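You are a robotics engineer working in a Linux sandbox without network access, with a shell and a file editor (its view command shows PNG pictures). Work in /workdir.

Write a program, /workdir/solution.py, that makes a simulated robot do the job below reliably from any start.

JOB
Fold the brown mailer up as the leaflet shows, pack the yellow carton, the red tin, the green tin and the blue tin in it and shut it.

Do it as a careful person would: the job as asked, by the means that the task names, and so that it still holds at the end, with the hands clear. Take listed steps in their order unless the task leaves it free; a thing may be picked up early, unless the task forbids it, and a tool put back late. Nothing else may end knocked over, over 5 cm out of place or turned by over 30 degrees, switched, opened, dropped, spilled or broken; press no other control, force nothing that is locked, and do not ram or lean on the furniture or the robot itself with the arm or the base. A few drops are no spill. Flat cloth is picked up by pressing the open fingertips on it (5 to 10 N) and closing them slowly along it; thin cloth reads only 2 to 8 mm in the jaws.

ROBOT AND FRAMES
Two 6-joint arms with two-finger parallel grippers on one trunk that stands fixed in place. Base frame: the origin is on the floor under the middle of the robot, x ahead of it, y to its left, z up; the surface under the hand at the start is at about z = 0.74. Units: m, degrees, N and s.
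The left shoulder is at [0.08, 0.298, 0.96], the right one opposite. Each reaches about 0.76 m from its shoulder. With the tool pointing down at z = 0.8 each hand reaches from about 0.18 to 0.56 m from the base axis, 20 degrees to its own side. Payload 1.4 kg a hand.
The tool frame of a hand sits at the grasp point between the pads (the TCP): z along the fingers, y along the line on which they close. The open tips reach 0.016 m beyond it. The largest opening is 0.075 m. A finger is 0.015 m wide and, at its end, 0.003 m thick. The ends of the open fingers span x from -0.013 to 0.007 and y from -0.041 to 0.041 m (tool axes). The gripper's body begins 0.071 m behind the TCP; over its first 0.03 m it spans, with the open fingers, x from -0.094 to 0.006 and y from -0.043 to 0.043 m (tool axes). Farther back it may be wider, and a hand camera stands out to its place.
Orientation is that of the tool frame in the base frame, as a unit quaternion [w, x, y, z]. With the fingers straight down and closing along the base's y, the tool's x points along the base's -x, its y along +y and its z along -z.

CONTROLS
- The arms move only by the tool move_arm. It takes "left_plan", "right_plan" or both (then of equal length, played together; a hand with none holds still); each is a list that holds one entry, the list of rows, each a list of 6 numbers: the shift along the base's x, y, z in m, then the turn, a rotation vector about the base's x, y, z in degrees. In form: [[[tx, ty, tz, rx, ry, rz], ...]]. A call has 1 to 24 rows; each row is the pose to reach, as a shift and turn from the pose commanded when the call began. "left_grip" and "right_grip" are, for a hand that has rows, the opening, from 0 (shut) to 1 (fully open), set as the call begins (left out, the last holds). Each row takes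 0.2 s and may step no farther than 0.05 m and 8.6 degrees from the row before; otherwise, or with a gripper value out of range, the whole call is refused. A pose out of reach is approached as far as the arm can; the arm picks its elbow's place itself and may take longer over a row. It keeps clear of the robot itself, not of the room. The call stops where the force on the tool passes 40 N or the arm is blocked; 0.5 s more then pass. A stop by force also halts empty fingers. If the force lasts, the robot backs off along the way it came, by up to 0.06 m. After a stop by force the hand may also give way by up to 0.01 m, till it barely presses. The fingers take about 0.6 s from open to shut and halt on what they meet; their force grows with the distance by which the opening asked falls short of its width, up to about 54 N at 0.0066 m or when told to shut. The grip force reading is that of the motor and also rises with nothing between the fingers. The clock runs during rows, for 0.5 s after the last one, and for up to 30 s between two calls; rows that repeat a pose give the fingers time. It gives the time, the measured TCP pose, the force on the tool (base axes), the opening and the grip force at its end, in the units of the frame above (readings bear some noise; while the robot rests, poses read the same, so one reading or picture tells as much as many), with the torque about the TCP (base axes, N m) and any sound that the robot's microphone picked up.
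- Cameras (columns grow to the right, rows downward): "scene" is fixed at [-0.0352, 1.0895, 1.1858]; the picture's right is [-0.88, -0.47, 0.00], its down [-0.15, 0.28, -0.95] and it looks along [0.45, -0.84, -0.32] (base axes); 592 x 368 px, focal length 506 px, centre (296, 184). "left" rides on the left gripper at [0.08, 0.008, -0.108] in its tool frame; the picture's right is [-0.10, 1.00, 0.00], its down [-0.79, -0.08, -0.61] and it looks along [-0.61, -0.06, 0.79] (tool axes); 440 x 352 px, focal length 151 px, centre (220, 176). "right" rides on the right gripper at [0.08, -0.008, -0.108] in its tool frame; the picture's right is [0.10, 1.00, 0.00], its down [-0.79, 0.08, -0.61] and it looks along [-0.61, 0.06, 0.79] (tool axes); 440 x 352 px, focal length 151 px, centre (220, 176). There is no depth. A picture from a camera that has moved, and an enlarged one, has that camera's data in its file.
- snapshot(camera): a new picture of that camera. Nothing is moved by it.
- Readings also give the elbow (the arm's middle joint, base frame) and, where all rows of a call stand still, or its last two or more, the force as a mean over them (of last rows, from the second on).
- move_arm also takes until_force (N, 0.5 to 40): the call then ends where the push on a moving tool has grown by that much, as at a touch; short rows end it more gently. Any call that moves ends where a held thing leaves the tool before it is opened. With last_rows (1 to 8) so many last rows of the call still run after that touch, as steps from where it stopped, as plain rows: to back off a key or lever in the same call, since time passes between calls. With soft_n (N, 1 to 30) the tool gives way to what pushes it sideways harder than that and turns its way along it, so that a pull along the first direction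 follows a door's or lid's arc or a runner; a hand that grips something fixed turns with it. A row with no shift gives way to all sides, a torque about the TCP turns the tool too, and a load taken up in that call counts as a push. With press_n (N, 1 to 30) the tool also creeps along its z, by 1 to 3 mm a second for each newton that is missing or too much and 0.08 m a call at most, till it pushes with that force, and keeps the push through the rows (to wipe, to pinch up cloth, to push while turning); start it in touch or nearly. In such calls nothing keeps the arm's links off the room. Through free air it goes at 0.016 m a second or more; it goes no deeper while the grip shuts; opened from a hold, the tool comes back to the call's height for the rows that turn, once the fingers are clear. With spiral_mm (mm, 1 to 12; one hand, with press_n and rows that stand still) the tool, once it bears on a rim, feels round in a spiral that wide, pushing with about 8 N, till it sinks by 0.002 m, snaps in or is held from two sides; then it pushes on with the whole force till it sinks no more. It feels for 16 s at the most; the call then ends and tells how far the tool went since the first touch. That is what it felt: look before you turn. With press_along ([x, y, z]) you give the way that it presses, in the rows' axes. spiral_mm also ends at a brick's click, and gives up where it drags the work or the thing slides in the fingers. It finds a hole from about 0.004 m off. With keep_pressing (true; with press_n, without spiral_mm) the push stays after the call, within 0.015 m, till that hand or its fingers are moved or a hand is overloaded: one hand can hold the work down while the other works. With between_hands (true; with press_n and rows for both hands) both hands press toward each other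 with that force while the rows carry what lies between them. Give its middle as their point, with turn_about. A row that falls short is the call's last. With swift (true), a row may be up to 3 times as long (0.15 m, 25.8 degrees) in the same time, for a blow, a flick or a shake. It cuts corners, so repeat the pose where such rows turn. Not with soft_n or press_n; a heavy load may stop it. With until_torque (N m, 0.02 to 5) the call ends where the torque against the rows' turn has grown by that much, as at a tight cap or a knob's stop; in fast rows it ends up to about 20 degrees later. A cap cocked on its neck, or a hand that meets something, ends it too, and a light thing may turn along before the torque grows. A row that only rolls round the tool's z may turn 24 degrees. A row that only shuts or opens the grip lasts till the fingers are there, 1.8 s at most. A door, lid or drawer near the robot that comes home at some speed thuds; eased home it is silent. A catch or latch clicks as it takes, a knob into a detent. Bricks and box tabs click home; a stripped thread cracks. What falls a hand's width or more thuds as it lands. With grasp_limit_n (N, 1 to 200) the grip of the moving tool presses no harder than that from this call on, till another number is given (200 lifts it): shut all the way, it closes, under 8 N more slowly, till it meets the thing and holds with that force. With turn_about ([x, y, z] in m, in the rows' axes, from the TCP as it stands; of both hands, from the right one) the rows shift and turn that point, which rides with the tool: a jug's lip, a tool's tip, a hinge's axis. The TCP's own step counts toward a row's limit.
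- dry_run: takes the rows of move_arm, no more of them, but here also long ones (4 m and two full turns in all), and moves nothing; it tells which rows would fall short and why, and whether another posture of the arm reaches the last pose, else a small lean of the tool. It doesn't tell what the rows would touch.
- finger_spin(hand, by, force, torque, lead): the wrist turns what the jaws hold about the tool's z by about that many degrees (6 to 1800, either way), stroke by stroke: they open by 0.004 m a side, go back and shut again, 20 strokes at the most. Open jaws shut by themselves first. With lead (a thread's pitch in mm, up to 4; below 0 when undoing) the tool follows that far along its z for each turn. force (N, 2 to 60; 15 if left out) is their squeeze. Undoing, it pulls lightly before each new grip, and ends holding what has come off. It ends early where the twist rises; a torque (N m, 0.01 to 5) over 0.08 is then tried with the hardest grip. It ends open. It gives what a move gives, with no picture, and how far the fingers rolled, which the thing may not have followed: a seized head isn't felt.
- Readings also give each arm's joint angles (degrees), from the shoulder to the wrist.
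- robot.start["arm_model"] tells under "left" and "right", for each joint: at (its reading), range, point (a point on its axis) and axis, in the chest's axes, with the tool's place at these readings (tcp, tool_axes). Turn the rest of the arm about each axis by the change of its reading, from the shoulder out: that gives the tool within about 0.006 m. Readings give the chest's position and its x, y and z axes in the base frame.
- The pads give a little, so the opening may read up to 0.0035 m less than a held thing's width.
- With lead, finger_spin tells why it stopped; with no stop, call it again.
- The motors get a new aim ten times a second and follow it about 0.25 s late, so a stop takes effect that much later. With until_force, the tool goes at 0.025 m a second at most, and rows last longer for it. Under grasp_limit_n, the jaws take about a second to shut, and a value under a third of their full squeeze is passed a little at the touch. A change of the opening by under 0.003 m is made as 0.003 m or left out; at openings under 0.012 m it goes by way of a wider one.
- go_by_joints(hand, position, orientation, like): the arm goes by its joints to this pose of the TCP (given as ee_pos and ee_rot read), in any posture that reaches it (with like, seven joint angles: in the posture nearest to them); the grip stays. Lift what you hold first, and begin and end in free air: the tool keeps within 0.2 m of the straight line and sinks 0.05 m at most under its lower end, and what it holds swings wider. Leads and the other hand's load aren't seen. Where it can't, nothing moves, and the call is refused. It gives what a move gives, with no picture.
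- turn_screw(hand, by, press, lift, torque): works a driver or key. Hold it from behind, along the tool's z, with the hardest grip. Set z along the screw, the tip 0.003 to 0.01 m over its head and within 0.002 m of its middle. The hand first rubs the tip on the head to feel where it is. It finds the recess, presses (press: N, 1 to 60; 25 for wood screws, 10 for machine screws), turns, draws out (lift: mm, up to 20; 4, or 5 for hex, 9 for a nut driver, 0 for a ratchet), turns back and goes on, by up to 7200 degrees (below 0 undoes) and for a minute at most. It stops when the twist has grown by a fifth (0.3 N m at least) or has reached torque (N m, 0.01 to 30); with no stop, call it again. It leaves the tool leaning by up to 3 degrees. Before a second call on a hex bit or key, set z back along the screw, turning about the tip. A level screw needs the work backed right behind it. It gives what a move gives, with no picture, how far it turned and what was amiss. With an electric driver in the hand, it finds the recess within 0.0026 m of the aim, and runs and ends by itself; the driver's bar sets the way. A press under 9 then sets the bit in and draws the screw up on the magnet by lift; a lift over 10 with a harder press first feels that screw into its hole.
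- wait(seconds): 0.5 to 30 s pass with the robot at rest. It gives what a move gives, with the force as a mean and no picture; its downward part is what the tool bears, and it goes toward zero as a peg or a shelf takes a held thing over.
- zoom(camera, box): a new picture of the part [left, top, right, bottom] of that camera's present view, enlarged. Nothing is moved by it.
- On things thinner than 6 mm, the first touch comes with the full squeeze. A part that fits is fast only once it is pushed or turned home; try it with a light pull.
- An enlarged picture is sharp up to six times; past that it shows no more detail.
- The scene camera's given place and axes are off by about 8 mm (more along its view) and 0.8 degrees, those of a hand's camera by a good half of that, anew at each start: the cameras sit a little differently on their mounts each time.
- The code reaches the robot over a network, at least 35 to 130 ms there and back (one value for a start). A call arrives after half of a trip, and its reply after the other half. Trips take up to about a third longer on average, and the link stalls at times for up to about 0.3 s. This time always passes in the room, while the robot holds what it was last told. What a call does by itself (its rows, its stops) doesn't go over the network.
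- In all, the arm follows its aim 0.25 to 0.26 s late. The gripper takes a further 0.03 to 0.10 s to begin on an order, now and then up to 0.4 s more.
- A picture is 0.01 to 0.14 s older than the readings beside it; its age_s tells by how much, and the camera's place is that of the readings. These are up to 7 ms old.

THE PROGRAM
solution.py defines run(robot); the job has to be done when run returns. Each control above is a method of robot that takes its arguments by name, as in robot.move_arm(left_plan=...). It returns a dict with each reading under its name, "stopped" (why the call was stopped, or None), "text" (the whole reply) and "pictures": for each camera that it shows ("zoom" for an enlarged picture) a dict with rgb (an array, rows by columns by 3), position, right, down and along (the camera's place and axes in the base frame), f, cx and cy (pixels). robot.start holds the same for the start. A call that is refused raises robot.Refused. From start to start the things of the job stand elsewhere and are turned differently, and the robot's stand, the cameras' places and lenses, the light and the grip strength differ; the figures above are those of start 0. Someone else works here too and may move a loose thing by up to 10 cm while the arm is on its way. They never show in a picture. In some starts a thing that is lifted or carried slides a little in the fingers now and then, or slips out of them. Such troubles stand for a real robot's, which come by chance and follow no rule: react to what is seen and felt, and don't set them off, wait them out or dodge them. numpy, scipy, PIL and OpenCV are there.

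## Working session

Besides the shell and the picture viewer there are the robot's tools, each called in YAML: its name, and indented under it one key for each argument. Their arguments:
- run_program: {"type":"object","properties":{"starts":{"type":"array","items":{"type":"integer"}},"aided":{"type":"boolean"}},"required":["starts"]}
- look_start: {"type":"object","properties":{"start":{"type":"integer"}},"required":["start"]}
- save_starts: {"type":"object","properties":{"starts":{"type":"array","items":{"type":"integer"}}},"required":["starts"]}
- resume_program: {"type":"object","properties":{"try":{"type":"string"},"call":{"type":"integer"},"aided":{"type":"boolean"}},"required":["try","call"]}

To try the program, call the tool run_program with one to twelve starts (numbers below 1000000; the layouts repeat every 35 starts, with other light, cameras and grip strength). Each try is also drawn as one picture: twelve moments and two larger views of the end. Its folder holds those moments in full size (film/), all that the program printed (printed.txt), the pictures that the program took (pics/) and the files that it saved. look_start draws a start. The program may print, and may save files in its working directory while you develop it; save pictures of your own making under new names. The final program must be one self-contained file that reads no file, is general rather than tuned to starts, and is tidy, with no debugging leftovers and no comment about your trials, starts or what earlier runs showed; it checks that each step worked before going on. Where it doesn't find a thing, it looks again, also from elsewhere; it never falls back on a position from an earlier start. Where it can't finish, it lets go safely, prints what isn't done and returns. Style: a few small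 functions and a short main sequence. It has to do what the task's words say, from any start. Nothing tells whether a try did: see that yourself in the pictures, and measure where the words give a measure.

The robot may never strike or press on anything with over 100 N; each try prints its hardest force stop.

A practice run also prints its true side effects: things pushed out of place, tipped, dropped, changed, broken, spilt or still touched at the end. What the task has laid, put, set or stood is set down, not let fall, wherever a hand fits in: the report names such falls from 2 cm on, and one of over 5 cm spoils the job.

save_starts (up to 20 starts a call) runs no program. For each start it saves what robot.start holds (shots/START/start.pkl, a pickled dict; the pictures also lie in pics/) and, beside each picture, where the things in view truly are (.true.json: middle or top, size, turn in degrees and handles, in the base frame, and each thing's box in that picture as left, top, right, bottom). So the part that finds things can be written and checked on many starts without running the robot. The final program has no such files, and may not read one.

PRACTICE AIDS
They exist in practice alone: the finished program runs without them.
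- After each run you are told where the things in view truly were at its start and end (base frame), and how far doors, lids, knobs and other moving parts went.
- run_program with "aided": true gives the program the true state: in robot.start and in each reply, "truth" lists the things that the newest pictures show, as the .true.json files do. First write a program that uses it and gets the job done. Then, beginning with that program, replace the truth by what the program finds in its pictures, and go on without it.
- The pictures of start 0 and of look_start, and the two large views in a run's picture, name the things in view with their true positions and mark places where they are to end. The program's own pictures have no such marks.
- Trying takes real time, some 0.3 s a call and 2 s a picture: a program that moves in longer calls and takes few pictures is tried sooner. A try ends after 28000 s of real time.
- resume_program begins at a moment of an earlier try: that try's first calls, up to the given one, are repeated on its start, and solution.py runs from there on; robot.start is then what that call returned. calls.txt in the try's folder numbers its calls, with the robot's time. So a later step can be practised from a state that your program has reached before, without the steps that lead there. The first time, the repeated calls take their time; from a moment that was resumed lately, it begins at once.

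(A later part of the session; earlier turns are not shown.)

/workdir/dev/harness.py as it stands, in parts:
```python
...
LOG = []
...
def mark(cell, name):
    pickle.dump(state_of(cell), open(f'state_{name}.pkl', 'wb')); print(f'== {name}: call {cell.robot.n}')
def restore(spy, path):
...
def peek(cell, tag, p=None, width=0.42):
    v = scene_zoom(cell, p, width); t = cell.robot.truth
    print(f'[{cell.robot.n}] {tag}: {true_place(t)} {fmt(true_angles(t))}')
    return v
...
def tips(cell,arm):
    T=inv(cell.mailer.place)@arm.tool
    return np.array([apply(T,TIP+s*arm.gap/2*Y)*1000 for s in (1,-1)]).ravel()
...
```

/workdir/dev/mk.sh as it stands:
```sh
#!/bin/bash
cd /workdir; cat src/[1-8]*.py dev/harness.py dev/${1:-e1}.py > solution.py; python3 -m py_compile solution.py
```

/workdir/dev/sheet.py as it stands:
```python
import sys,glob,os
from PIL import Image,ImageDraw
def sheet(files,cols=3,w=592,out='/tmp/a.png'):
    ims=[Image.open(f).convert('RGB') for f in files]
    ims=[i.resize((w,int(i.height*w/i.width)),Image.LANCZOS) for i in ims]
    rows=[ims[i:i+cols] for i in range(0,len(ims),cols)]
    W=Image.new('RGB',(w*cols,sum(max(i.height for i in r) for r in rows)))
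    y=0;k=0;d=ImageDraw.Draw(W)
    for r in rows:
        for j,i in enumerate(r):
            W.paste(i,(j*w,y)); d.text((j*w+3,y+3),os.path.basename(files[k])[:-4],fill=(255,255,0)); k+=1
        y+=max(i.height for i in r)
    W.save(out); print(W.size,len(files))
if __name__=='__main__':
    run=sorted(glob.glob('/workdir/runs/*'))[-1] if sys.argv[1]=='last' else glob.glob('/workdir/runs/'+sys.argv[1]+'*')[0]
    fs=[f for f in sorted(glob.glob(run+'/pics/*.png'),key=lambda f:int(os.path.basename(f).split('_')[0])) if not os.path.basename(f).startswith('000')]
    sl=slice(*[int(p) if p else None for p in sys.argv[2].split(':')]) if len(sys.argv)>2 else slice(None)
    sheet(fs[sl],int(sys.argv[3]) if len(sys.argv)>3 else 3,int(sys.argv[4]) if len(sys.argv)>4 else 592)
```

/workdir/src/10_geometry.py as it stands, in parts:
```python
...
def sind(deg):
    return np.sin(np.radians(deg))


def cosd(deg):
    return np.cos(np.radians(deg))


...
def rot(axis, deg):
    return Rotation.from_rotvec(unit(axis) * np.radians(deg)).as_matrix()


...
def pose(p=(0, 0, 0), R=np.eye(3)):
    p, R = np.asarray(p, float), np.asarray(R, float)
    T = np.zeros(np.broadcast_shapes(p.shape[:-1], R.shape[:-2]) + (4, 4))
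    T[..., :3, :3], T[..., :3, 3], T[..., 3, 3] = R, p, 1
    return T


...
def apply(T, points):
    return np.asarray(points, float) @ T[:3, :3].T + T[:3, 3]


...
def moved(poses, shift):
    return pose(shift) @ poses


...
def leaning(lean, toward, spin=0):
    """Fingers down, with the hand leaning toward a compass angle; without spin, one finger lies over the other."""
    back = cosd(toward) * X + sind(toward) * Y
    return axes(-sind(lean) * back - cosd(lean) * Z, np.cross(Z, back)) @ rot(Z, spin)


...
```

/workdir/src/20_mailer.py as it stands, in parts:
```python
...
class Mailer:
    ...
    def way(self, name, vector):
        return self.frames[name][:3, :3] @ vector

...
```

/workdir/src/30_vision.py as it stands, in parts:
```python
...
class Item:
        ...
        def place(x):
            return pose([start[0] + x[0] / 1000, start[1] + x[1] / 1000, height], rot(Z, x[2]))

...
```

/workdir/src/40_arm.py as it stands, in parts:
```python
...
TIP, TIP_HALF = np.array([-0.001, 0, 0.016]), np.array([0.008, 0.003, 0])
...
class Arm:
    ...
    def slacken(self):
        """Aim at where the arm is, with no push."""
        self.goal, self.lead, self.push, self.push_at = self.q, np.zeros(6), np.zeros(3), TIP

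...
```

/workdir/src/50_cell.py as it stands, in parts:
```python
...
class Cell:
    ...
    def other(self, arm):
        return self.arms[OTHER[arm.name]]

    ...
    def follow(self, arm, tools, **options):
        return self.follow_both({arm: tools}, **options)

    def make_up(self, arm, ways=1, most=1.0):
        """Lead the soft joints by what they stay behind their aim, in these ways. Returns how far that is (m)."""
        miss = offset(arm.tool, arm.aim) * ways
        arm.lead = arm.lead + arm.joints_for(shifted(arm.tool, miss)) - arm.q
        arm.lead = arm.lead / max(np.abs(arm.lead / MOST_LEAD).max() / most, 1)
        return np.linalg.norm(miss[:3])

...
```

resume_program:
  try: "052_start14"
  call: 551
  aided: true

```text
start 14: the program ran to its end; ended at 996 s after 61 calls; force stops 0; side effects: mailer is still touched; mailer left inner is still touched; mailer front is still touched; picture: runs/053_start14/film.png
truly, at the start (base frame, m): brown mailer middle [0.372, 0.043, 0.741], turned -92.0 degrees; yellow carton middle [0.529, -0.175, 0.751], turned -54.0 degrees; brown mailer inside top [0.376, 0.043, 0.743], turned -92.0 degrees; red tin middle [0.313, 0.359, 0.75], turned 120.0 degrees; green tin middle [0.526, 0.245, 0.75], turned -123.0 degrees; blue tin middle [0.27, -0.25, 0.75], turned -76.0 degrees; brown mailer right front ear middle [0.272, -0.082, 0.741], turned to -0.0 degrees (shut 90.0, open 0.0); brown mailer right outer wall middle [0.367, -0.093, 0.741], turned to 0.0 degrees (shut 90.0, open 0.0); brown mailer front wall middle [0.276, 0.047, 0.741], turned to 0.0 degrees (shut 90.0, open 0.0); brown mailer right wall top middle [0.365, -0.129, 0.741], turned to 0.0 degrees (shut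 90.0, open 0.0); brown mailer right inner wall middle [0.364, -0.164, 0.741], turned to 0.0 degrees (shut 90.0, open 0.0); brown mailer left front ear middle [0.282, 0.175, 0.741], turned to -0.0 degrees (shut 90.0, open 0.0); brown mailer left outer wall middle [0.378, 0.179, 0.741], turned to 0.0 degrees (shut 90.0, open 0.0); brown mailer left wall top middle [0.379, 0.215, 0.741], turned to 0.0 degrees (shut 90.0, open 0.0); brown mailer right back ear middle [0.462, -0.089, 0.741], turned to 0.0 degrees (shut 90.0, open 0.0); brown mailer left inner wall middle [0.381, 0.25, 0.741], turned to 0.0 degrees (shut 90.0, open 0.0)
truly, at the end (base frame, m): brown mailer middle [0.399, -0.054, 0.741], turned -92.0 degrees; yellow carton middle [0.427, -0.598, 0.751], turned 0.0 degrees; red tin middle [0.313, 0.359, 0.75], turned 120.0 degrees; green tin middle [0.422, 0.448, 0.75], turned 90.0 degrees; blue tin middle [0.305, -0.603, 0.75], turned 32.0 degrees; brown mailer left front ear middle [0.363, 0.047, 0.775], turned to 89.5 degrees (shut 90.0, open 0.0); brown mailer left inner wall middle [0.401, 0.036, 0.78], turned to 118.8 degrees (shut 90.0, open 0.0); brown mailer left outer wall middle [0.402, 0.049, 0.774], turned to 89.7 degrees (shut 90.0, open 0.0); brown mailer left wall top middle [0.402, 0.047, 0.809], turned to 46.0 degrees (shut 90.0, open 0.0); brown mailer right front ear middle [0.357, -0.156, 0.775], turned to 83.4 degrees (shut 90.0, open 0.0); brown mailer front wall middle [0.332, -0.052, 0.774], turned to 84.3 degrees (shut 90.0, open 0.0); brown mailer left back ear middle [0.44, 0.045, 0.775], turned to 89.5 degrees (shut 90.0, open 0.0); brown mailer right back ear middle [0.434, -0.157, 0.775], turned to 85.9 degrees (shut 90.0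, open 0.0); brown mailer back wall middle [0.465, -0.056, 0.774], turned to 85.2 degrees (shut 90.0, open 0.0); brown mailer right outer wall middle [0.395, -0.19, 0.742], turned to 0.1 degrees (shut 90.0, open 0.0); brown mailer lid middle [0.474, -0.057, 0.868], turned to -0.2 degrees (shut 90.0, open 0.0)
truly, parts that move: brown mailer right front ear turns from 90 (shut) to 0 (open) degrees: -0 at the start, -24.9 to 145.6 on the way, 83.4 at the end; brown mailer right outer wall turns from 90 (shut) to 0 (open) degrees: 0 at the start, -0.2 to 0.2 on the way, 0.1 at the end; brown mailer front wall turns from 90 (shut) to 0 (open) degrees: 0 at the start, 0 to 94.9 on the way, 84.3 at the end; brown mailer right wall top turns from 90 (shut) to 0 (open) degrees: 0 at the start, -1.3 to 8.4 on the way, -1.1 at the end; brown mailer right inner wall turns from 90 (shut) to 0 (open) degrees: 0 at the start, -0.1 to 48.7 on the way, 15.8 at the end; brown mailer left front ear turns from 90 (shut) to 0 (open) degrees: -0 at the start, -24.9 to 140.8 on the way, 89.5 at the end; brown mailer left outer wall turns from 90 (shut) to 0 (open) degrees: 0 at the start, -0.2 to 90.5 on the way, 89.7 at the end; brown mailer left wall top turns from 90 (shut) to 0 (open) degrees: 0 at the start, -1.9 to 57.8 on the way, 46 at the end
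FE=83
[568] left: [398. -55.  -2. 741.   0.] LBE=82 RFE=84 RBE=86 front=77 back=90 LFE=83
[574] pushed: [398. -55.  -2. 741.   0.] LFE=83 RFE=84 front=84 RBE=86 back=90 LBE=82
[577] left: [398. -55.  -2. 741.   0.] RFE=84 front=84 RBE=86 LFE=83 back=90 LBE=82 RW=-2
== upright: call 577
   [-28.5 134.4  77.8 -31.3  86.7 110.8] [-5.   2.9  0.6] 58.0
[588] wrap: [399. -54.  -2. 741.   0.] LI=45 LT=10 RFE=83 front=84 LFE=87 RBE=86 LO=77 back=85 LBE=88
   [-25.6 133.5  61.5 -29.5  68.9  99.7] [ 3.8 -0.9  1.5] 75.1
[590] wrap: [399. -54.  -2. 741.   0.] LT=13 LI=53 LFE=88 LO=83 RFE=83 front=84 RBE=86 back=85 LBE=89
   [-25.6 128.   44.3 -29.7  63.1  81.7] [-0.5  0.5  3.5] 75.1
[592] wrap: [399. -54.  -2. 741.   0.] LT=13 LI=74 LFE=88 LO=83 RFE=83 front=84 RBE=86 LBE=88 back=85
== astride: call 592
   [-26.4 115.   38.4 -29.9  61.7  66.4] [-1.1  0.3  2.7] 60.3
[594] wrap: [399. -54.  -2. 741.   0.] LFE=88 LI=93 LT=13 LO=83 RFE=83 front=84 RBE=86 LBE=88 back=85
   [-26.9 110.1  33.9 -29.8  64.4  53.9] [-2.7  1.9  3.7] 50.0
[596] wrap: [399. -54.  -2. 741.   0.] LFE=89 LI=108 LT=12 LO=84 RFE=83 front=84 LBE=89 RBE=86 back=85
   [-26.8 107.4  30.6 -28.6  70.1  42.5] [ 0.9 -0.1  4.7] 39.2
[598] wrap: [399. -54.  -2. 741.   0.] LFE=89 LI=125 LO=87 LT=10 RFE=83 front=84 LBE=89 RBE=86 back=85
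   [-27.  105.6  29.  -28.4  75.2  34.8] [-3.3  4.6  2.8] 31.0
[600] wrap: [399. -54.  -2. 741.   0.] LFE=90 LI=137 LO=90 LT=9 RFE=83 front=84 LBE=90 RBE=86 back=85
   [-27.7 105.   28.8 -28.1  82.1  30.9] [ 3.2 -2.   3.4] 23.0
[602] wrap: [399. -54.  -2. 741.   0.] LFE=90 LI=133 LO=90 LT=24 RFE=83 front=84 LBE=90 RBE=86 back=85
   [-28.1 105.1  28.3 -28.1  86.4  28.4] [-3.5  4.1  4.4] 18.7
[604] wrap: [399. -54.  -2. 741.   0.] LFE=90 LI=130 LO=90 LT=34 RFE=83 front=84 LBE=90 RBE=86 back=85
== wrapped: call 604
   [-28.6 105.   28.2 -28.5  91.9  28. ] [-3.6  4.5  2.6] 13.1
[606] squeezed: [399. -54.  -2. 741.   0.] LFE=90 LI=126 LO=90 LT=47 RFE=83 LBE=90 front=84 RBE=86 back=85
   [-28.9 104.7  26.8 -28.8  95.5  26.7] [ 3.7 -1.4  9.3] 9.2
[608] down: [399. -54.  -2. 741.   0.] LFE=90 LI=123 LO=90 LT=56 RFE=83 LBE=90 front=84 RBE=86 back=85
   [-28.9 104.6  26.5 -28.8  96.1  26.4] [-1.7  5.8  7.2] 8.5
[610] hard: [399. -54.  -2. 741.   0.] LFE=90 LI=122 LO=90 LT=58 RFE=83 LBE=90 front=84 RBE=86 back=85
== hard: call 610
   [-29.4 106.5  27.5 -29.3  86.   27.5] [0.5 0.2 0.3] 20.5
[612] eased: [399. -54.  -2. 741.   0.] LFE=90 LI=119 LO=90 LT=46 RFE=83 front=84 LBE=90 RBE=86 back=85
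```

```bash
cd /workdir && head -8 runs/053*/printed.txt | cut -c1-220; python3 dev/sheet.py last 4: 4 440
```

```text
4.8 -4.9 [-0.  -0.8 -0.6] [ 0.2 -0.  -1. ] [ 0.3  0.5 -0.8] [  0.  -30.    7.5] 0.045
[-3.  -2.  25.1] [-24.1 -22.    3.6  14.5 -44.4   3.3]
[565] pushed: [398. -55.  -2. 741.   0.] LBE=82 RFE=84 RBE=86 front=77 back=92 LFE=83
[568] left: [398. -55.  -2. 741.   0.] LBE=82 RFE=84 RBE=86 front=77 back=90 LFE=83
[574] pushed: [398. -55.  -2. 741.   0.] LFE=83 RFE=84 front=84 RBE=86 back=90 LBE=82
[577] left: [398. -55.  -2. 741.   0.] RFE=84 front=84 RBE=86 LFE=83 back=90 LBE=82 RW=-2
== upright: call 577
   [-28.5 134.4  77.8 -31.3  86.7 110.8] [-5.   2.9  0.6] 58.0
(1760, 1092) 13
```

View /tmp/a.png

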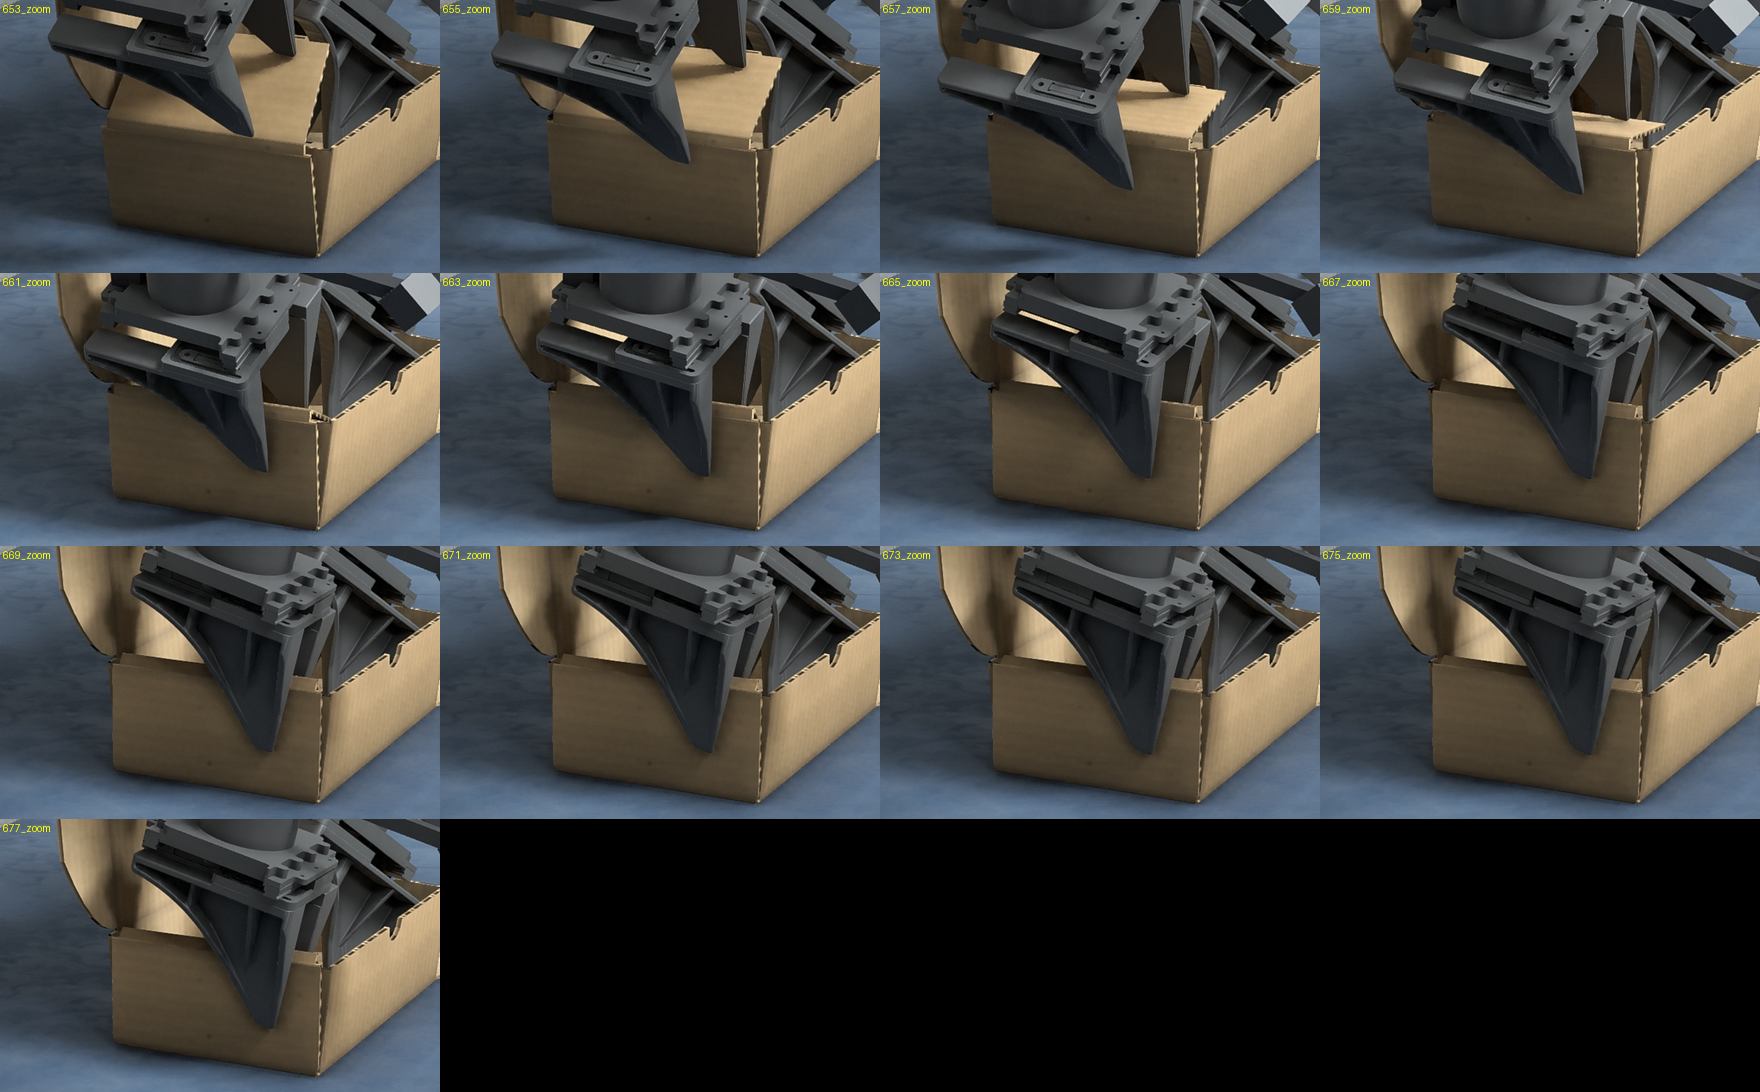

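```bash
cd /workdir && cat > dev/e14.py <<'EOF'
def experiment(spy):
    cell = restore(spy,'/workdir/runs/053_start14/state_hard.pkl')
    arm=cell.arms['left']
    p=apply(cell.mailer.place,[0,0.1,0.06])
    def st(tag): print('  ',tips(cell,arm),arm.force,f'{arm.gap*1000:.1f}',LOG[-1]['r'].get('left_gripper_force')); peek(cell,tag,p,0.2)
    cell.follow(arm,[arm.aim],grip=0,rest=3,grasp_limit_n=15); st('15')
    for f in (8,14,20,26,32):
        arm.push=-f*Z; arm.goal=arm.q; arm.lead=np.zeros(6)
        why=cell.follow(arm,[arm.aim],rest=3); st(f'push {f} {why}')
    arm.slacken(); cell.follow(arm,[arm.aim],rest=2)
    cell.follow(arm,[arm.aim],grip=0.02,rest=3,grasp_limit_n=200); st('eased')
    cell.follow(arm,[arm.aim],grip=0.05,rest=3); st('eased')
EOF
dev/mk.sh e14
```

```text
(no output)
```

resume_program:
  try: "053_start14"
  call: 610
  aided: true

```text
start 14: the program ran to its end; ended at 1008 s after 17 calls; force stops 0; side effects: mailer is still touched; mailer left inner is still touched; picture: runs/054_start14/film.png
truly, at the start (base frame, m): brown mailer middle [0.372, 0.043, 0.741], turned -92.0 degrees; yellow carton middle [0.529, -0.175, 0.751], turned -54.0 degrees; brown mailer inside top [0.376, 0.043, 0.743], turned -92.0 degrees; red tin middle [0.313, 0.359, 0.75], turned 120.0 degrees; green tin middle [0.526, 0.245, 0.75], turned -123.0 degrees; blue tin middle [0.27, -0.25, 0.75], turned -76.0 degrees; brown mailer right front ear middle [0.272, -0.082, 0.741], turned to -0.0 degrees (shut 90.0, open 0.0); brown mailer right outer wall middle [0.367, -0.093, 0.741], turned to 0.0 degrees (shut 90.0, open 0.0); brown mailer front wall middle [0.276, 0.047, 0.741], turned to 0.0 degrees (shut 90.0, open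 0.0); brown mailer right wall top middle [0.365, -0.129, 0.741], turned to 0.0 degrees (shut 90.0, open 0.0); brown mailer right inner wall middle [0.364, -0.164, 0.741], turned to 0.0 degrees (shut 90.0, open 0.0); brown mailer left front ear middle [0.282, 0.175, 0.741], turned to -0.0 degrees (shut 90.0, open 0.0); brown mailer left outer wall middle [0.378, 0.179, 0.741], turned to 0.0 degrees (shut 90.0, open 0.0); brown mailer left wall top middle [0.379, 0.215, 0.741], turned to 0.0 degrees (shut 90.0, open 0.0); brown mailer right back ear middle [0.462, -0.089, 0.741], turned to 0.0 degrees (shut 90.0, open 0.0); brown mailer left inner wall middle [0.381, 0.25, 0.741], turned to 0.0 degrees (shut 90.0, open 0.0)
truly, at the end (base frame, m): brown mailer middle [0.399, -0.054, 0.741], turned -92.0 degrees; yellow carton middle [0.427, -0.598, 0.751], turned 0.0 degrees; red tin middle [0.313, 0.359, 0.75], turned 120.0 degrees; green tin middle [0.422, 0.448, 0.75], turned 90.0 degrees; blue tin middle [0.305, -0.603, 0.75], turned 32.0 degrees; brown mailer left front ear middle [0.363, 0.047, 0.775], turned to 89.4 degrees (shut 90.0, open 0.0); brown mailer left outer wall middle [0.402, 0.05, 0.774], turned to 88.6 degrees (shut 90.0, open 0.0); brown mailer left inner wall middle [0.401, 0.032, 0.782], turned to 109.6 degrees (shut 90.0, open 0.0); brown mailer left wall top middle [0.402, 0.048, 0.809], turned to 45.9 degrees (shut 90.0, open 0.0); brown mailer right front ear middle [0.357, -0.156, 0.775], turned to 83.4 degrees (shut 90.0, open 0.0); brown mailer front wall middle [0.332, -0.052, 0.774], turned to 84.3 degrees (shut 90.0, open 0.0); brown mailer left back ear middle [0.44, 0.045, 0.775], turned to 89.4 degrees (shut 90.0, open 0.0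); brown mailer right back ear middle [0.434, -0.157, 0.775], turned to 85.9 degrees (shut 90.0, open 0.0); brown mailer back wall middle [0.465, -0.056, 0.774], turned to 85.2 degrees (shut 90.0, open 0.0); brown mailer right outer wall middle [0.395, -0.19, 0.742], turned to 0.1 degrees (shut 90.0, open 0.0); brown mailer lid middle [0.474, -0.056, 0.869], turned to -0.2 degrees (shut 90.0, open 0.0)
truly, parts that move: brown mailer right front ear turns from 90 (shut) to 0 (open) degrees: -0 at the start, -0 to 83.5 on the way, 83.4 at the end; brown mailer right outer wall turns from 90 (shut) to 0 (open) degrees: 0 at the start, 0 to 0.1 on the way, 0.1 at the end; brown mailer front wall turns from 90 (shut) to 0 (open) degrees: 0 at the start, 0 to 84.4 on the way, 84.3 at the end; brown mailer right wall top turns from 90 (shut) to 0 (open) degrees: 0 at the start, -1.2 to 0 on the way, -1.1 at the end; brown mailer right inner wall turns from 90 (shut) to 0 (open) degrees: 0 at the start, 0 to 15.8 on the way, 15.8 at the end; brown mailer left front ear turns from 90 (shut) to 0 (open) degrees: -0 at the start, -0 to 90 on the way, 89.4 at the end; brown mailer left outer wall turns from 90 (shut) to 0 (open) degrees: 0 at the start, 0 to 90.5 on the way, 88.6 at the end; brown mailer left wall top turns from 90 (shut) to 0 (open) degrees: 0 at the start, 0 to 59.5 on the way, 45.9 at the end
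   [-28.7 104.5  26.6 -28.6  96.   26.5] [-1.7  5.   5.8] 8.5 37.5
[612] 15: [399. -54.  -2. 741.   0.] LFE=90 LI=122 LO=90 LT=58 RFE=83 LBE=90 front=84 RBE=86 back=85
   [-28.4 105.2  26.6 -28.3  96.7  26.4] [ 3.2 -1.1  7.9] 8.5 37.6
[614] push 8 None: [399. -54.  -2. 741.   0.] LFE=90 LI=121 LO=90 LT=58 RFE=83 LBE=90 front=84 RBE=86 back=85
   [-28.5 106.1  25.7 -28.4  97.6  25.6] [-1.9  2.8 12.5] 8.5 37.0
[616] push 14 None: [399. -54.  -2. 741.   0.] LFE=90 LI=121 LO=90 LT=58 RFE=83 LBE=90 front=84 RBE=86 back=85
   [-28.3 107.3  25.1 -28.2  99.   25. ] [ 0.  -0.7 18. ] 8.3 37.7
[618] push 20 None: [399. -54.  -2. 741.   0.] LFE=90 LI=121 LO=90 LT=59 RFE=83 LBE=90 front=84 RBE=86 back=85
   [-30.1 108.   23.7 -30.   99.7  23.5] [ 1.   0.3 23.2] 8.3 37.1
[620] push 26 None: [399. -54.  -2. 741.   0.] LFE=90 LI=120 LO=90 LT=59 RFE=83 LBE=90 front=84 RBE=86 back=85
   [-32.1 109.5  21.5 -32.  101.2  21.3] [ 2.  -1.3 26.8] 8.3 37.2
[622] push 32 None: [399. -54.  -2. 741.   0.] LFE=90 LI=120 LO=90 LT=59 RFE=83 LBE=90 front=84 RBE=86 back=85
   [-28.  112.   24.7 -27.7  91.7  24.7] [ 0.3 -0.7  3.6] 20.3 0.0
[625] eased: [399. -54.  -2. 741.   0.] LFE=90 LI=118 LO=90 LT=54 RFE=83 front=84 LBE=90 RBE=86 back=85
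   [-28.9 127.5  23.8 -28.2  76.9  23.8] [-0.5  0.6  2.5] 50.6 0.4
[627] eased: [399. -54.  -2. 741.   0.] LFE=89 LO=89 LI=110 LT=46 RFE=83 front=84 LBE=89 RBE=86 back=85
```

```bash
cd /workdir && cat > dev/e14.py <<'EOF'
def experiment(spy):
    cell = restore(spy,'/workdir/runs/053_start14/state_wrapped.pkl')
    arm=cell.arms['left']
    p=apply(cell.mailer.place,[0,0.1,0.06])
    def st(tag): print('  ',tips(cell,arm),arm.force,f'{arm.gap*1000:.1f}',LOG[-1]['r'].get('left_gripper_force')); peek(cell,tag,p,0.2)
    cell.follow(arm,[arm.aim],grip=0,rest=6,grasp_limit_n=12); st('12')
    t=arm.aim
    for d in (2,4,6,8,10,12):
        arm.push=-min(d*3,24)*Z
        why=cell.follow(arm,[moved(t,-d/1000*Z)],rest=2,pace=0.002); st(f'down {d} {why}')
        if arm.force[2]>30: break
    arm.slacken(); cell.follow(arm,[arm.aim],rest=2)
    cell.follow(arm,[arm.aim],grip=0.02,rest=3,grasp_limit_n=200); st('eased')
    cell.follow(arm,[arm.aim],grip=0.05,rest=3); st('eased')
EOF
dev/mk.sh e14
```

```text
(no output)
```

resume_program:
  try: "053_start14"
  call: 604
  aided: true

```text
start 14: the program ran to its end; ended at 1006 s after 19 calls; force stops 0; side effects: mailer is still touched; mailer left inner is still touched; mailer front is still touched; picture: runs/055_start14/film.png
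truly, at the start (base frame, m): brown mailer middle [0.372, 0.043, 0.741], turned -92.0 degrees; yellow carton middle [0.529, -0.175, 0.751], turned -54.0 degrees; brown mailer inside top [0.376, 0.043, 0.743], turned -92.0 degrees; red tin middle [0.313, 0.359, 0.75], turned 120.0 degrees; green tin middle [0.526, 0.245, 0.75], turned -123.0 degrees; blue tin middle [0.27, -0.25, 0.75], turned -76.0 degrees; brown mailer right front ear middle [0.272, -0.082, 0.741], turned to -0.0 degrees (shut 90.0, open 0.0); brown mailer right outer wall middle [0.367, -0.093, 0.741], turned to 0.0 degrees (shut 90.0, open 0.0); brown mailer front wall middle [0.276, 0.047, 0.741], turned to 0.0 degrees (shut 90.0, open 0.0); brown mailer right wall top middle [0.365, -0.129, 0.741], turned to 0.0 degrees (shut 90.0, open 0.0); brown mailer right inner wall middle [0.364, -0.164, 0.741], turned to 0.0 degrees (shut 90.0, open 0.0); brown mailer left front ear middle [0.282, 0.175, 0.741], turned to -0.0 degrees (shut 90.0, open 0.0); brown mailer left outer wall middle [0.378, 0.179, 0.741], turned to 0.0 degrees (shut 90.0, open 0.0); brown mailer left wall top middle [0.379, 0.215, 0.741], turned to 0.0 degrees (shut 90.0, open 0.0); brown mailer right back ear middle [0.462, -0.089, 0.741], turned to 0.0 degrees (shut 90.0, open 0.0); brown mailer left inner wall middle [0.381, 0.25, 0.741], turned to 0.0 degrees (shut 90.0, open 0.0)
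truly, at the end (base frame, m): brown mailer middle [0.399, -0.054, 0.741], turned -92.0 degrees; yellow carton middle [0.427, -0.598, 0.751], turned 0.0 degrees; red tin middle [0.313, 0.359, 0.75], turned 120.0 degrees; green tin middle [0.422, 0.448, 0.75], turned 90.0 degrees; blue tin middle [0.305, -0.603, 0.75], turned 32.0 degrees; brown mailer left front ear middle [0.363, 0.047, 0.775], turned to 89.4 degrees (shut 90.0, open 0.0); brown mailer left outer wall middle [0.402, 0.05, 0.774], turned to 89.1 degrees (shut 90.0, open 0.0); brown mailer left inner wall middle [0.401, 0.034, 0.781], turned to 112.1 degrees (shut 90.0, open 0.0); brown mailer left wall top middle [0.402, 0.047, 0.809], turned to 48.7 degrees (shut 90.0, open 0.0); brown mailer right front ear middle [0.357, -0.156, 0.775], turned to 83.4 degrees (shut 90.0, open 0.0); brown mailer front wall middle [0.332, -0.052, 0.774], turned to 84.2 degrees (shut 90.0, open 0.0); brown mailer left back ear middle [0.44, 0.045, 0.775], turned to 89.5 degrees (shut 90.0, open 0.0); brown mailer right back ear middle [0.434, -0.157, 0.775], turned to 85.9 degrees (shut 90.0, open 0.0); brown mailer back wall middle [0.465, -0.056, 0.774], turned to 85.2 degrees (shut 90.0, open 0.0); brown mailer right outer wall middle [0.395, -0.19, 0.742], turned to 0.1 degrees (shut 90.0, open 0.0); brown mailer lid middle [0.474, -0.056, 0.869], turned to -0.2 degrees (shut 90.0, open 0.0)
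truly, parts that move: brown mailer right front ear turns from 90 (shut) to 0 (open) degrees: -0 at the start, -0 to 83.5 on the way, 83.4 at the end; brown mailer right outer wall turns from 90 (shut) to 0 (open) degrees: 0 at the start, 0 to 0.1 on the way, 0.1 at the end; brown mailer front wall turns from 90 (shut) to 0 (open) degrees: 0 at the start, 0 to 84.4 on the way, 84.2 at the end; brown mailer right wall top turns from 90 (shut) to 0 (open) degrees: 0 at the start, -1.2 to 0 on the way, -1.1 at the end; brown mailer right inner wall turns from 90 (shut) to 0 (open) degrees: 0 at the start, 0 to 15.8 on the way, 15.8 at the end; brown mailer left front ear turns from 90 (shut) to 0 (open) degrees: -0 at the start, -0 to 90 on the way, 89.4 at the end; brown mailer left outer wall turns from 90 (shut) to 0 (open) degrees: 0 at the start, 0 to 90.4 on the way, 89.1 at the end; brown mailer left wall top turns from 90 (shut) to 0 (open) degrees: 0 at the start, 0 to 60.9 on the way, 48.7 at the end
   [-28.3 105.2  28.  -28.2  91.3  27.8] [-0.7  1.8  2.2] 13.9 7.4
[606] 12: [399. -54.  -2. 741.   0.] LFE=90 LI=125 LO=90 LT=47 RFE=83 LBE=90 front=84 RBE=86 back=85
   [-29.3 105.2  25.8 -29.2  94.6  25.6] [-1.1  2.1 10.3] 10.6 7.7
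[608] down 2 None: [399. -54.  -2. 741.   0.] LFE=90 LI=122 LO=90 LT=54 RFE=83 LBE=90 front=84 RBE=86 back=85
   [-30.1 105.7  20.5 -30.1  96.7  20.3] [ 1.8 -0.9  8.8] 9.0 7.7
[610] down 4 None: [399. -54.  -2. 741.   0.] LFE=90 LI=120 LO=90 LT=60 RFE=83 front=84 LBE=90 RBE=86 back=85
   [-31.  105.9  19.1 -30.9  97.1  18.9] [ 0.4  1.7 13.9] 8.8 10.7
[612] down 6 None: [399. -54.  -2. 741.   0.] LFE=90 LI=119 LO=90 LT=60 RFE=83 front=84 LBE=90 RBE=86 back=85
   [-31.8 107.1  14.  -31.7  97.9  13.8] [ 0.9 -0.1 15.7] 9.2 11.6
[614] down 8 None: [399. -54.  -2. 741.   0.] LFE=90 LO=90 LI=119 LT=60 RFE=83 front=84 LBE=90 RBE=86 back=85
   [-31.9 106.9  11.7 -31.8  97.9  11.5] [ 1.5  0.1 15.3] 9.0 11.5
[616] down 10 None: [399. -54.  -2. 741.   0.] LFE=90 LO=90 LI=119 LT=61 RFE=83 front=84 LBE=90 RBE=86 back=85
   [-32.2 107.3   9.6 -32.1  98.1   9.4] [ 0.9  0.2 16. ] 9.2 11.7
[618] down 12 None: [399. -54.  -2. 741.   0.] LFE=90 LO=90 LI=119 LT=61 RFE=83 front=84 LBE=90 RBE=86 back=85
   [-29.  111.6  11.  -28.8  91.4  10.7] [1.3 0.3 1.6] 20.2 0.9
[621] eased: [399. -54.  -2. 741.   0.] LFE=90 LO=90 LI=118 LT=56 RFE=83 front=84 LBE=90 RBE=86 back=85
   [-31.  126.4  10.5 -30.4  76.4   9.7] [ 2.9 -1.8 -0.2] 50.0 0.3
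[623] eased: [399. -54.  -2. 741.   0.] LFE=89 LO=89 LI=112 LT=49 RFE=83 front=84 LBE=90 RBE=86 back=85
```

```bash
cd /workdir && cat > dev/e14.py <<'EOF'
def experiment(spy):
    cell = restore(spy,'/workdir/runs/053_start14/state_hard.pkl')
    arm=cell.arms['left']; out=cell.mailer.way('base',Y)
    p=apply(cell.mailer.place,[0,0.1,0.06])
    def st(tag): print('  ',tips(cell,arm),arm.force,cell.other(arm).force,f'{arm.gap*1000:.1f}',LOG[-1]['r'].get('left_gripper_force')); peek(cell,tag,p,0.2)
    arm.slacken(); t=moved(arm.aim,0.009*out+0.004*Z)
    cell.follow(arm,[t],grip=0.026,rest=3,grasp_limit_n=200); st('opened')
    for n,f in ((8,0),(16,0),(16,8),(16,14),(22,14),(22,20),(26,24)):
        arm.push=-f*Z+n*out; arm.goal=arm.q; arm.lead=np.zeros(6)
        why=cell.follow(arm,[moved(arm.aim,-0.001*Z)],rest=3); st(f'push {n} {f} {why}')
    arm.slacken(); cell.follow(arm,[arm.aim],rest=2)
    cell.follow(arm,[arm.aim],grip=0.06,rest=3); st('eased')
EOF
dev/mk.sh e14
```

```text
(no output)
```

resume_program:
  try: "053_start14"
  call: 610
  aided: true

```text
start 14: the program ran to its end; ended at 1010 s after 19 calls; force stops 0; side effects: mailer is still touched; mailer left inner is still touched; picture: runs/056_start14/film.png
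truly, at the start (base frame, m): brown mailer middle [0.372, 0.043, 0.741], turned -92.0 degrees; yellow carton middle [0.529, -0.175, 0.751], turned -54.0 degrees; brown mailer inside top [0.376, 0.043, 0.743], turned -92.0 degrees; red tin middle [0.313, 0.359, 0.75], turned 120.0 degrees; green tin middle [0.526, 0.245, 0.75], turned -123.0 degrees; blue tin middle [0.27, -0.25, 0.75], turned -76.0 degrees; brown mailer right front ear middle [0.272, -0.082, 0.741], turned to -0.0 degrees (shut 90.0, open 0.0); brown mailer right outer wall middle [0.367, -0.093, 0.741], turned to 0.0 degrees (shut 90.0, open 0.0); brown mailer front wall middle [0.276, 0.047, 0.741], turned to 0.0 degrees (shut 90.0, open 0.0); brown mailer right wall top middle [0.365, -0.129, 0.741], turned to 0.0 degrees (shut 90.0, open 0.0); brown mailer right inner wall middle [0.364, -0.164, 0.741], turned to 0.0 degrees (shut 90.0, open 0.0); brown mailer left front ear middle [0.282, 0.175, 0.741], turned to -0.0 degrees (shut 90.0, open 0.0); brown mailer left outer wall middle [0.378, 0.179, 0.741], turned to 0.0 degrees (shut 90.0, open 0.0); brown mailer left wall top middle [0.379, 0.215, 0.741], turned to 0.0 degrees (shut 90.0, open 0.0); brown mailer right back ear middle [0.462, -0.089, 0.741], turned to 0.0 degrees (shut 90.0, open 0.0); brown mailer left inner wall middle [0.381, 0.25, 0.741], turned to 0.0 degrees (shut 90.0, open 0.0)
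truly, at the end (base frame, m): brown mailer middle [0.396, -0.024, 0.741], turned -94.0 degrees; yellow carton middle [0.427, -0.598, 0.751], turned 0.0 degrees; red tin middle [0.313, 0.359, 0.75], turned 120.0 degrees; green tin middle [0.422, 0.448, 0.75], turned 90.0 degrees; blue tin middle [0.305, -0.603, 0.75], turned 32.0 degrees; brown mailer left front ear middle [0.365, 0.079, 0.775], turned to 89.9 degrees (shut 90.0, open 0.0); brown mailer left outer wall middle [0.403, 0.079, 0.774], turned to 90.3 degrees (shut 90.0, open 0.0); brown mailer left inner wall middle [0.403, 0.073, 0.778], turned to 117.7 degrees (shut 90.0, open 0.0); brown mailer right front ear middle [0.351, -0.124, 0.775], turned to 82.9 degrees (shut 90.0, open 0.0); brown mailer left wall top middle [0.403, 0.076, 0.808], turned to 62.0 degrees (shut 90.0, open 0.0); brown mailer right back ear middle [0.429, -0.135, 0.775], turned to 71.5 degrees (shut 90.0, open 0.0); brown mailer right outer wall middle [0.387, -0.159, 0.742], turned to 0.4 degrees (shut 90.0, open 0.0); brown mailer left back ear middle [0.441, 0.074, 0.775], turned to 89.9 degrees (shut 90.0, open 0.0); brown mailer front wall middle [0.329, -0.019, 0.774], turned to 84.3 degrees (shut 90.0, open 0.0); brown mailer back wall middle [0.463, -0.028, 0.774], turned to 84.8 degrees (shut 90.0, open 0.0); brown mailer right wall top middle [0.385, -0.195, 0.742], turned to -0.7 degrees (shut 90.0, open 0.0)
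truly, parts that move: brown mailer right front ear turns from 90 (shut) to 0 (open) degrees: -0 at the start, -0 to 83.4 on the way, 82.9 at the end; brown mailer right outer wall turns from 90 (shut) to 0 (open) degrees: 0 at the start, 0 to 0.7 on the way, 0.4 at the end; brown mailer front wall turns from 90 (shut) to 0 (open) degrees: 0 at the start, 0 to 84.4 on the way, 84.3 at the end; brown mailer right wall top turns from 90 (shut) to 0 (open) degrees: 0 at the start, -0.7 to 0 on the way, -0.7 at the end; brown mailer right inner wall turns from 90 (shut) to 0 (open) degrees: 0 at the start, 0 to 16.7 on the way, 16.7 at the end; brown mailer left front ear turns from 90 (shut) to 0 (open) degrees: -0 at the start, -0 to 90 on the way, 89.9 at the end; brown mailer left outer wall turns from 90 (shut) to 0 (open) degrees: 0 at the start, 0 to 90.5 on the way, 90.3 at the end; brown mailer left wall top turns from 90 (shut) to 0 (open) degrees: 0 at the start, 0 to 65 on the way, 62 at the end
   [-27.3 116.8  30.3 -26.9  90.2  30.3] [ 1.8 -4.  -2.7] [-3.4 -2.3 23. ] 26.6 1.3
[612] opened: [399. -54.  -2. 741.   0.] LFE=90 LI=121 LO=90 LT=46 RFE=83 front=84 LBE=90 RBE=86 back=85
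   [-29.  122.7  29.3 -28.5  96.1  28.9] [-3.7 -0.8  1. ] [-2.9 -2.4 22.8] 26.6 0.8
[614] push 8 0 None: [399. -54.  -2. 741.   0.] LFE=90 LO=90 LI=124 LT=49 RFE=83 front=84 LBE=90 RBE=86 back=85
   [-29.5 130.6  28.2 -28.8 103.4  27.1] [ 1.8 -9.1  0.8] [-2.5 -1.9 22.1] 27.2 3.7
[616] push 16 0 None: [399. -53.  -2. 741.   0.] LFE=90 LO=90 LI=122 LT=58 RFE=83 front=84 LBE=90 RBE=86 back=85
   [-29.7 132.8  25.  -28.8 105.5  23.8] [  0.2 -11.6   7.2] [-0.3 -0.6 20.4] 27.4 4.3
[618] push 16 8 None: [399. -52.  -2. 741.   0.] LFE=90 LO=90 LI=120 LT=60 RFE=83 front=84 LBE=90 RBE=86 back=85
   [-32.  139.   18.6 -30.9 111.8  17. ] [ 0.4 -7.8  6.2] [-1.4  1.3 16.6] 27.2 4.0
[620] push 16 14 None: [399. -46.  -2. 741.   0.] LFE=90 LO=90 LI=119 LT=61 RFE=83 RBE=86 front=84 LBE=90 back=85
   [-35.  152.2  12.5 -33.6 125.    9.6] [ 0.7 -9.5  5.6] [-2.8  3.4 13.7] 27.4 5.3
[622] push 22 14 None: [398. -34.  -3. 741.   0.] LFE=90 LO=90 LI=115 LT=65 RFE=83 RBE=81 LBE=90 front=84 back=85
   [-40.  163.4   6.  -38.4 136.3   2.1] [-0.1 -9.2  8.6] [ 0.2  5.9 12.5] 27.4 4.9
[624] push 22 20 None: [396. -24.  -4. 741.   0.] LFE=90 LO=90 LI=116 RFE=83 LT=64 RBE=72 LBE=90 front=84 back=85 RI=17
   [-42.2 167.3   2.1 -40.4 140.1  -1.7] [  0.5 -17.8  22.8] [-0.5  6.  11.6] 27.5 7.0
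[626] push 26 24 None: [396. -24.  -4. 741.   0.] LFE=90 LO=90 LI=116 RFE=83 LT=63 RBE=72 LBE=90 front=84 back=85 RI=17
   [-39.8 186.4  11.7 -36.3 128.3   2.5] [-1.1  2.7 15.6] [-1.5  4.2 12.1] 59.0 0.1
[629] eased: [396. -24.  -4. 741.   0.] LFE=90 LO=90 LI=118 RFE=83 LT=62 RBE=72 LBE=90 front=84 back=85 RI=17
```

```bash
cd /workdir && cat > dev/e14.py <<'EOF'
def experiment(spy):
    cell = restore(spy,'/workdir/runs/053_start14/state_hard.pkl')
    arm=cell.arms['left']; out=cell.mailer.way('base',Y)
    p=apply(cell.mailer.place,[0,0.1,0.06])
    def st(tag): print('  ',tips(cell,arm),arm.force,cell.other(arm).force,f'{arm.gap*1000:.1f}',LOG[-1]['r'].get('left_gripper_force')); peek(cell,tag,p,0.25)
    arm.slacken(); t=arm.aim
    cell.robot.wait(seconds=25); st('waited')
    cell.follow(arm,[moved(t,0.004*Z)],grip=0.04,rest=3,grasp_limit_n=200); st('opened')
    cell.follow(arm,[moved(t,0.02*Z)],grip=0.07,rest=3); st('opened')
    cell.follow(arm,[moved(t,0.04*Z)],rest=2); st('up')
    cell.follow(arm,[moved(t,0.07*Z)],rest=2); st('up')
    cell.robot.wait(seconds=10); st('waited')
    mark(cell,'released')
EOF
dev/mk.sh e14
```

```text
(no output)
```

resume_program:
  try: "053_start14"
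  call: 610
  aided: true

```text
start 14: the program ran to its end; ended at 1038 s after 12 calls; force stops 0; side effects: mailer is still touched; mailer front is still touched; picture: runs/057_start14/film.png
truly, at the start (base frame, m): brown mailer middle [0.372, 0.043, 0.741], turned -92.0 degrees; yellow carton middle [0.529, -0.175, 0.751], turned -54.0 degrees; brown mailer inside top [0.376, 0.043, 0.743], turned -92.0 degrees; red tin middle [0.313, 0.359, 0.75], turned 120.0 degrees; green tin middle [0.526, 0.245, 0.75], turned -123.0 degrees; blue tin middle [0.27, -0.25, 0.75], turned -76.0 degrees; brown mailer right front ear middle [0.272, -0.082, 0.741], turned to -0.0 degrees (shut 90.0, open 0.0); brown mailer right outer wall middle [0.367, -0.093, 0.741], turned to 0.0 degrees (shut 90.0, open 0.0); brown mailer front wall middle [0.276, 0.047, 0.741], turned to 0.0 degrees (shut 90.0, open 0.0); brown mailer right wall top middle [0.365, -0.129, 0.741], turned to 0.0 degrees (shut 90.0, open 0.0); brown mailer right inner wall middle [0.364, -0.164, 0.741], turned to 0.0 degrees (shut 90.0, open 0.0); brown mailer left front ear middle [0.282, 0.175, 0.741], turned to -0.0 degrees (shut 90.0, open 0.0); brown mailer left outer wall middle [0.378, 0.179, 0.741], turned to 0.0 degrees (shut 90.0, open 0.0); brown mailer left wall top middle [0.379, 0.215, 0.741], turned to 0.0 degrees (shut 90.0, open 0.0); brown mailer right back ear middle [0.462, -0.089, 0.741], turned to 0.0 degrees (shut 90.0, open 0.0); brown mailer left inner wall middle [0.381, 0.25, 0.741], turned to 0.0 degrees (shut 90.0, open 0.0)
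truly, at the end (base frame, m): brown mailer middle [0.399, -0.054, 0.741], turned -92.0 degrees; yellow carton middle [0.427, -0.598, 0.751], turned 0.0 degrees; brown mailer inside top [0.403, -0.054, 0.743], turned -92.0 degrees; red tin middle [0.313, 0.359, 0.75], turned 120.0 degrees; green tin middle [0.422, 0.448, 0.75], turned 90.0 degrees; blue tin middle [0.305, -0.603, 0.75], turned 32.0 degrees; brown mailer left inner wall middle [0.402, 0.06, 0.81], turned to 74.5 degrees (shut 90.0, open 0.0); brown mailer right front ear middle [0.357, -0.156, 0.775], turned to 83.4 degrees (shut 90.0, open 0.0); brown mailer front wall middle [0.332, -0.052, 0.774], turned to 84.2 degrees (shut 90.0, open 0.0); brown mailer left front ear middle [0.363, 0.05, 0.775], turned to 83.5 degrees (shut 90.0, open 0.0); brown mailer right back ear middle [0.434, -0.157, 0.775], turned to 85.9 degrees (shut 90.0, open 0.0); brown mailer left wall top middle [0.403, 0.09, 0.796], turned to 33.5 degrees (shut 90.0, open 0.0); brown mailer back wall middle [0.466, -0.056, 0.774], turned to 85.2 degrees (shut 90.0, open 0.0); brown mailer left outer wall middle [0.403, 0.069, 0.767], turned to 51.7 degrees (shut 90.0, open 0.0); brown mailer right outer wall middle [0.395, -0.19, 0.742], turned to 0.1 degrees (shut 90.0, open 0.0); brown mailer left lid wing middle [0.477, 0.06, 0.87], turned to 0.0 degrees (shut 90.0, open 0.0)
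truly, parts that move: brown mailer right front ear turns from 90 (shut) to 0 (open) degrees: -0 at the start, -0 to 83.4 on the way, 83.4 at the end; brown mailer right outer wall turns from 90 (shut) to 0 (open) degrees: 0 at the start, 0 to 0.1 on the way, 0.1 at the end; brown mailer front wall turns from 90 (shut) to 0 (open) degrees: 0 at the start, 0 to 84.3 on the way, 84.2 at the end; brown mailer right wall top turns from 90 (shut) to 0 (open) degrees: 0 at the start, 0 to 0 on the way, 0 at the end; brown mailer right inner wall turns from 90 (shut) to 0 (open) degrees: 0 at the start, 0 to 0 on the way, 0 at the end; brown mailer left front ear turns from 90 (shut) to 0 (open) degrees: -0 at the start, -0 to 90 on the way, 83.5 at the end; brown mailer left outer wall turns from 90 (shut) to 0 (open) degrees: 0 at the start, 0 to 90.4 on the way, 51.7 at the end; brown mailer left wall top turns from 90 (shut) to 0 (open) degrees: 0 at the start, 0 to 59.1 on the way, 33.5 at the end
   [-28.9 104.6  26.5 -28.8  96.1  26.4] [-1.7  5.8  7.2] [-2.1 -2.3 22.8] 8.5 37.7
[612] waited: [399. -54.  -2. 741.   0.] LFE=90 LI=120 LO=90 LT=59 RFE=83 LBE=90 front=84 RBE=86 back=85
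   [-27.3 119.5  30.4 -26.9  79.   29.7] [ 1.1 -0.5 -2.8] [-1.4 -2.2 22.4] 40.5 0.4
[614] opened: [399. -54.  -2. 741.   0.] LFE=89 LI=110 LO=89 LT=46 RFE=83 front=84 RBE=86 back=85
   [-27.8 134.1  46.5 -27.3  64.6  45.6] [ 0.7  0.9 -2.8] [-1.7 -3.7 23. ] 69.5 0.3
[616] opened: [399. -54.  -2. 741.   0.] LFE=89 LT=39 LI=92 LO=84 RFE=83 front=84 RBE=86 back=85
   [-29.2 135.3  66.  -28.5  65.8  64.6] [ 0.2 -1.2 -1.5] [-3.5 -1.9 22.8] 69.5 0.1
[618] up: [399. -54.  -2. 741.   0.] LI=81 LFE=87 LT=36 LO=72 RFE=83 front=84 RBE=86 back=85
   [-29.3 135.8  95.5 -28.6  66.3  94.1] [ 1.  -0.6 -1.9] [-2.1 -2.  23.1] 69.5 0.1
[620] up: [399. -54.  -2. 741.   0.] LI=75 RFE=83 front=84 LFE=84 RBE=86 LT=34 back=85 LO=52
   [-29.3 135.8  95.5 -28.6  66.3  94.1] [ 1.  -0.6 -1.9] [-2.1 -2.  23.1] 69.5 0.0
[622] waited: [399. -54.  -2. 741.   0.] LI=74 RFE=83 front=84 LFE=84 RBE=86 LT=34 back=85 LO=52
== released: call 622
```

```bash
cd /workdir && cat > dev/e14.py <<'EOF'
def astride(cell,arm,lean,s,ridge=(96.8,70.5),wall=105.5,along=-0.03,pitch=14):
    side=arm.side
    turn=rot(Y,-pitch*(1-lean/54))@leaning(lean,side*90,90-90*side)
    gap=(wall-ridge[0]+s*sind(lean))/cosd(lean)/1000
    point=np.array([along*1000,side*ridge[0],ridge[1]])/1000+s/1000*turn[:,2]
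    return cell.mailer.place@pose(point-turn@(TIP-side*gap/2*Y),turn),gap
def experiment(spy):
    cell = restore(spy,'/workdir/runs/053_start14/state_hard.pkl')
    arm=cell.arms['left']; out=cell.mailer.way('base',Y)
    p=apply(cell.mailer.place,[0,0.1,0.06])
    def st(tag): print('  ',tips(cell,arm),arm.force,cell.other(arm).force,f'{arm.gap*1000:.1f}',LOG[-1]['r'].get('left_gripper_force')); peek(cell,tag,p,0.25)
    arm.slacken()
    cell.follow(arm,[arm.aim],grip=0.016,rest=2,grasp_limit_n=200)
    for lean,s in ((12,36),(24,30),(36,25),(47,22)):
        t,g=astride(cell,arm,lean,s,(96,71.5),107)
        cell.follow(arm,[t],grip=g,rest=1); cell.make_up(arm,most=0.5); st(f'lean {lean}')
    mark(cell,'leant')
    t,g=astride(cell,arm,lean,s,(96,69),107); arm.push_at=TIP-0.022*Z-g/2*Y
    for f in (8,15,22,28,33):
        arm.push=-f*Z; why=cell.follow(arm,[t],rest=3); st(f'push {f} {why}')
    cell.robot.wait(seconds=8); st('waited')
    mark(cell,'pressed')
    for lean,s,f in ((36,25,24),(24,29,18),(12,33,12),(0,38,10)):
        t,g=astride(cell,arm,lean,s,(95,68),104.5); arm.push=-f*Z
        cell.follow(arm,[t],grip=g,rest=1,grasp_limit_n=25); st(f'lean {lean}')
    cell.follow(arm,[t],grip=0,rest=4); st('squeezed')
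    arm.slacken()
    cell.follow(arm,[arm.aim],grip=0.05,rest=3,grasp_limit_n=200); st('eased')
EOF
dev/mk.sh e14
```

```text
(no output)
```

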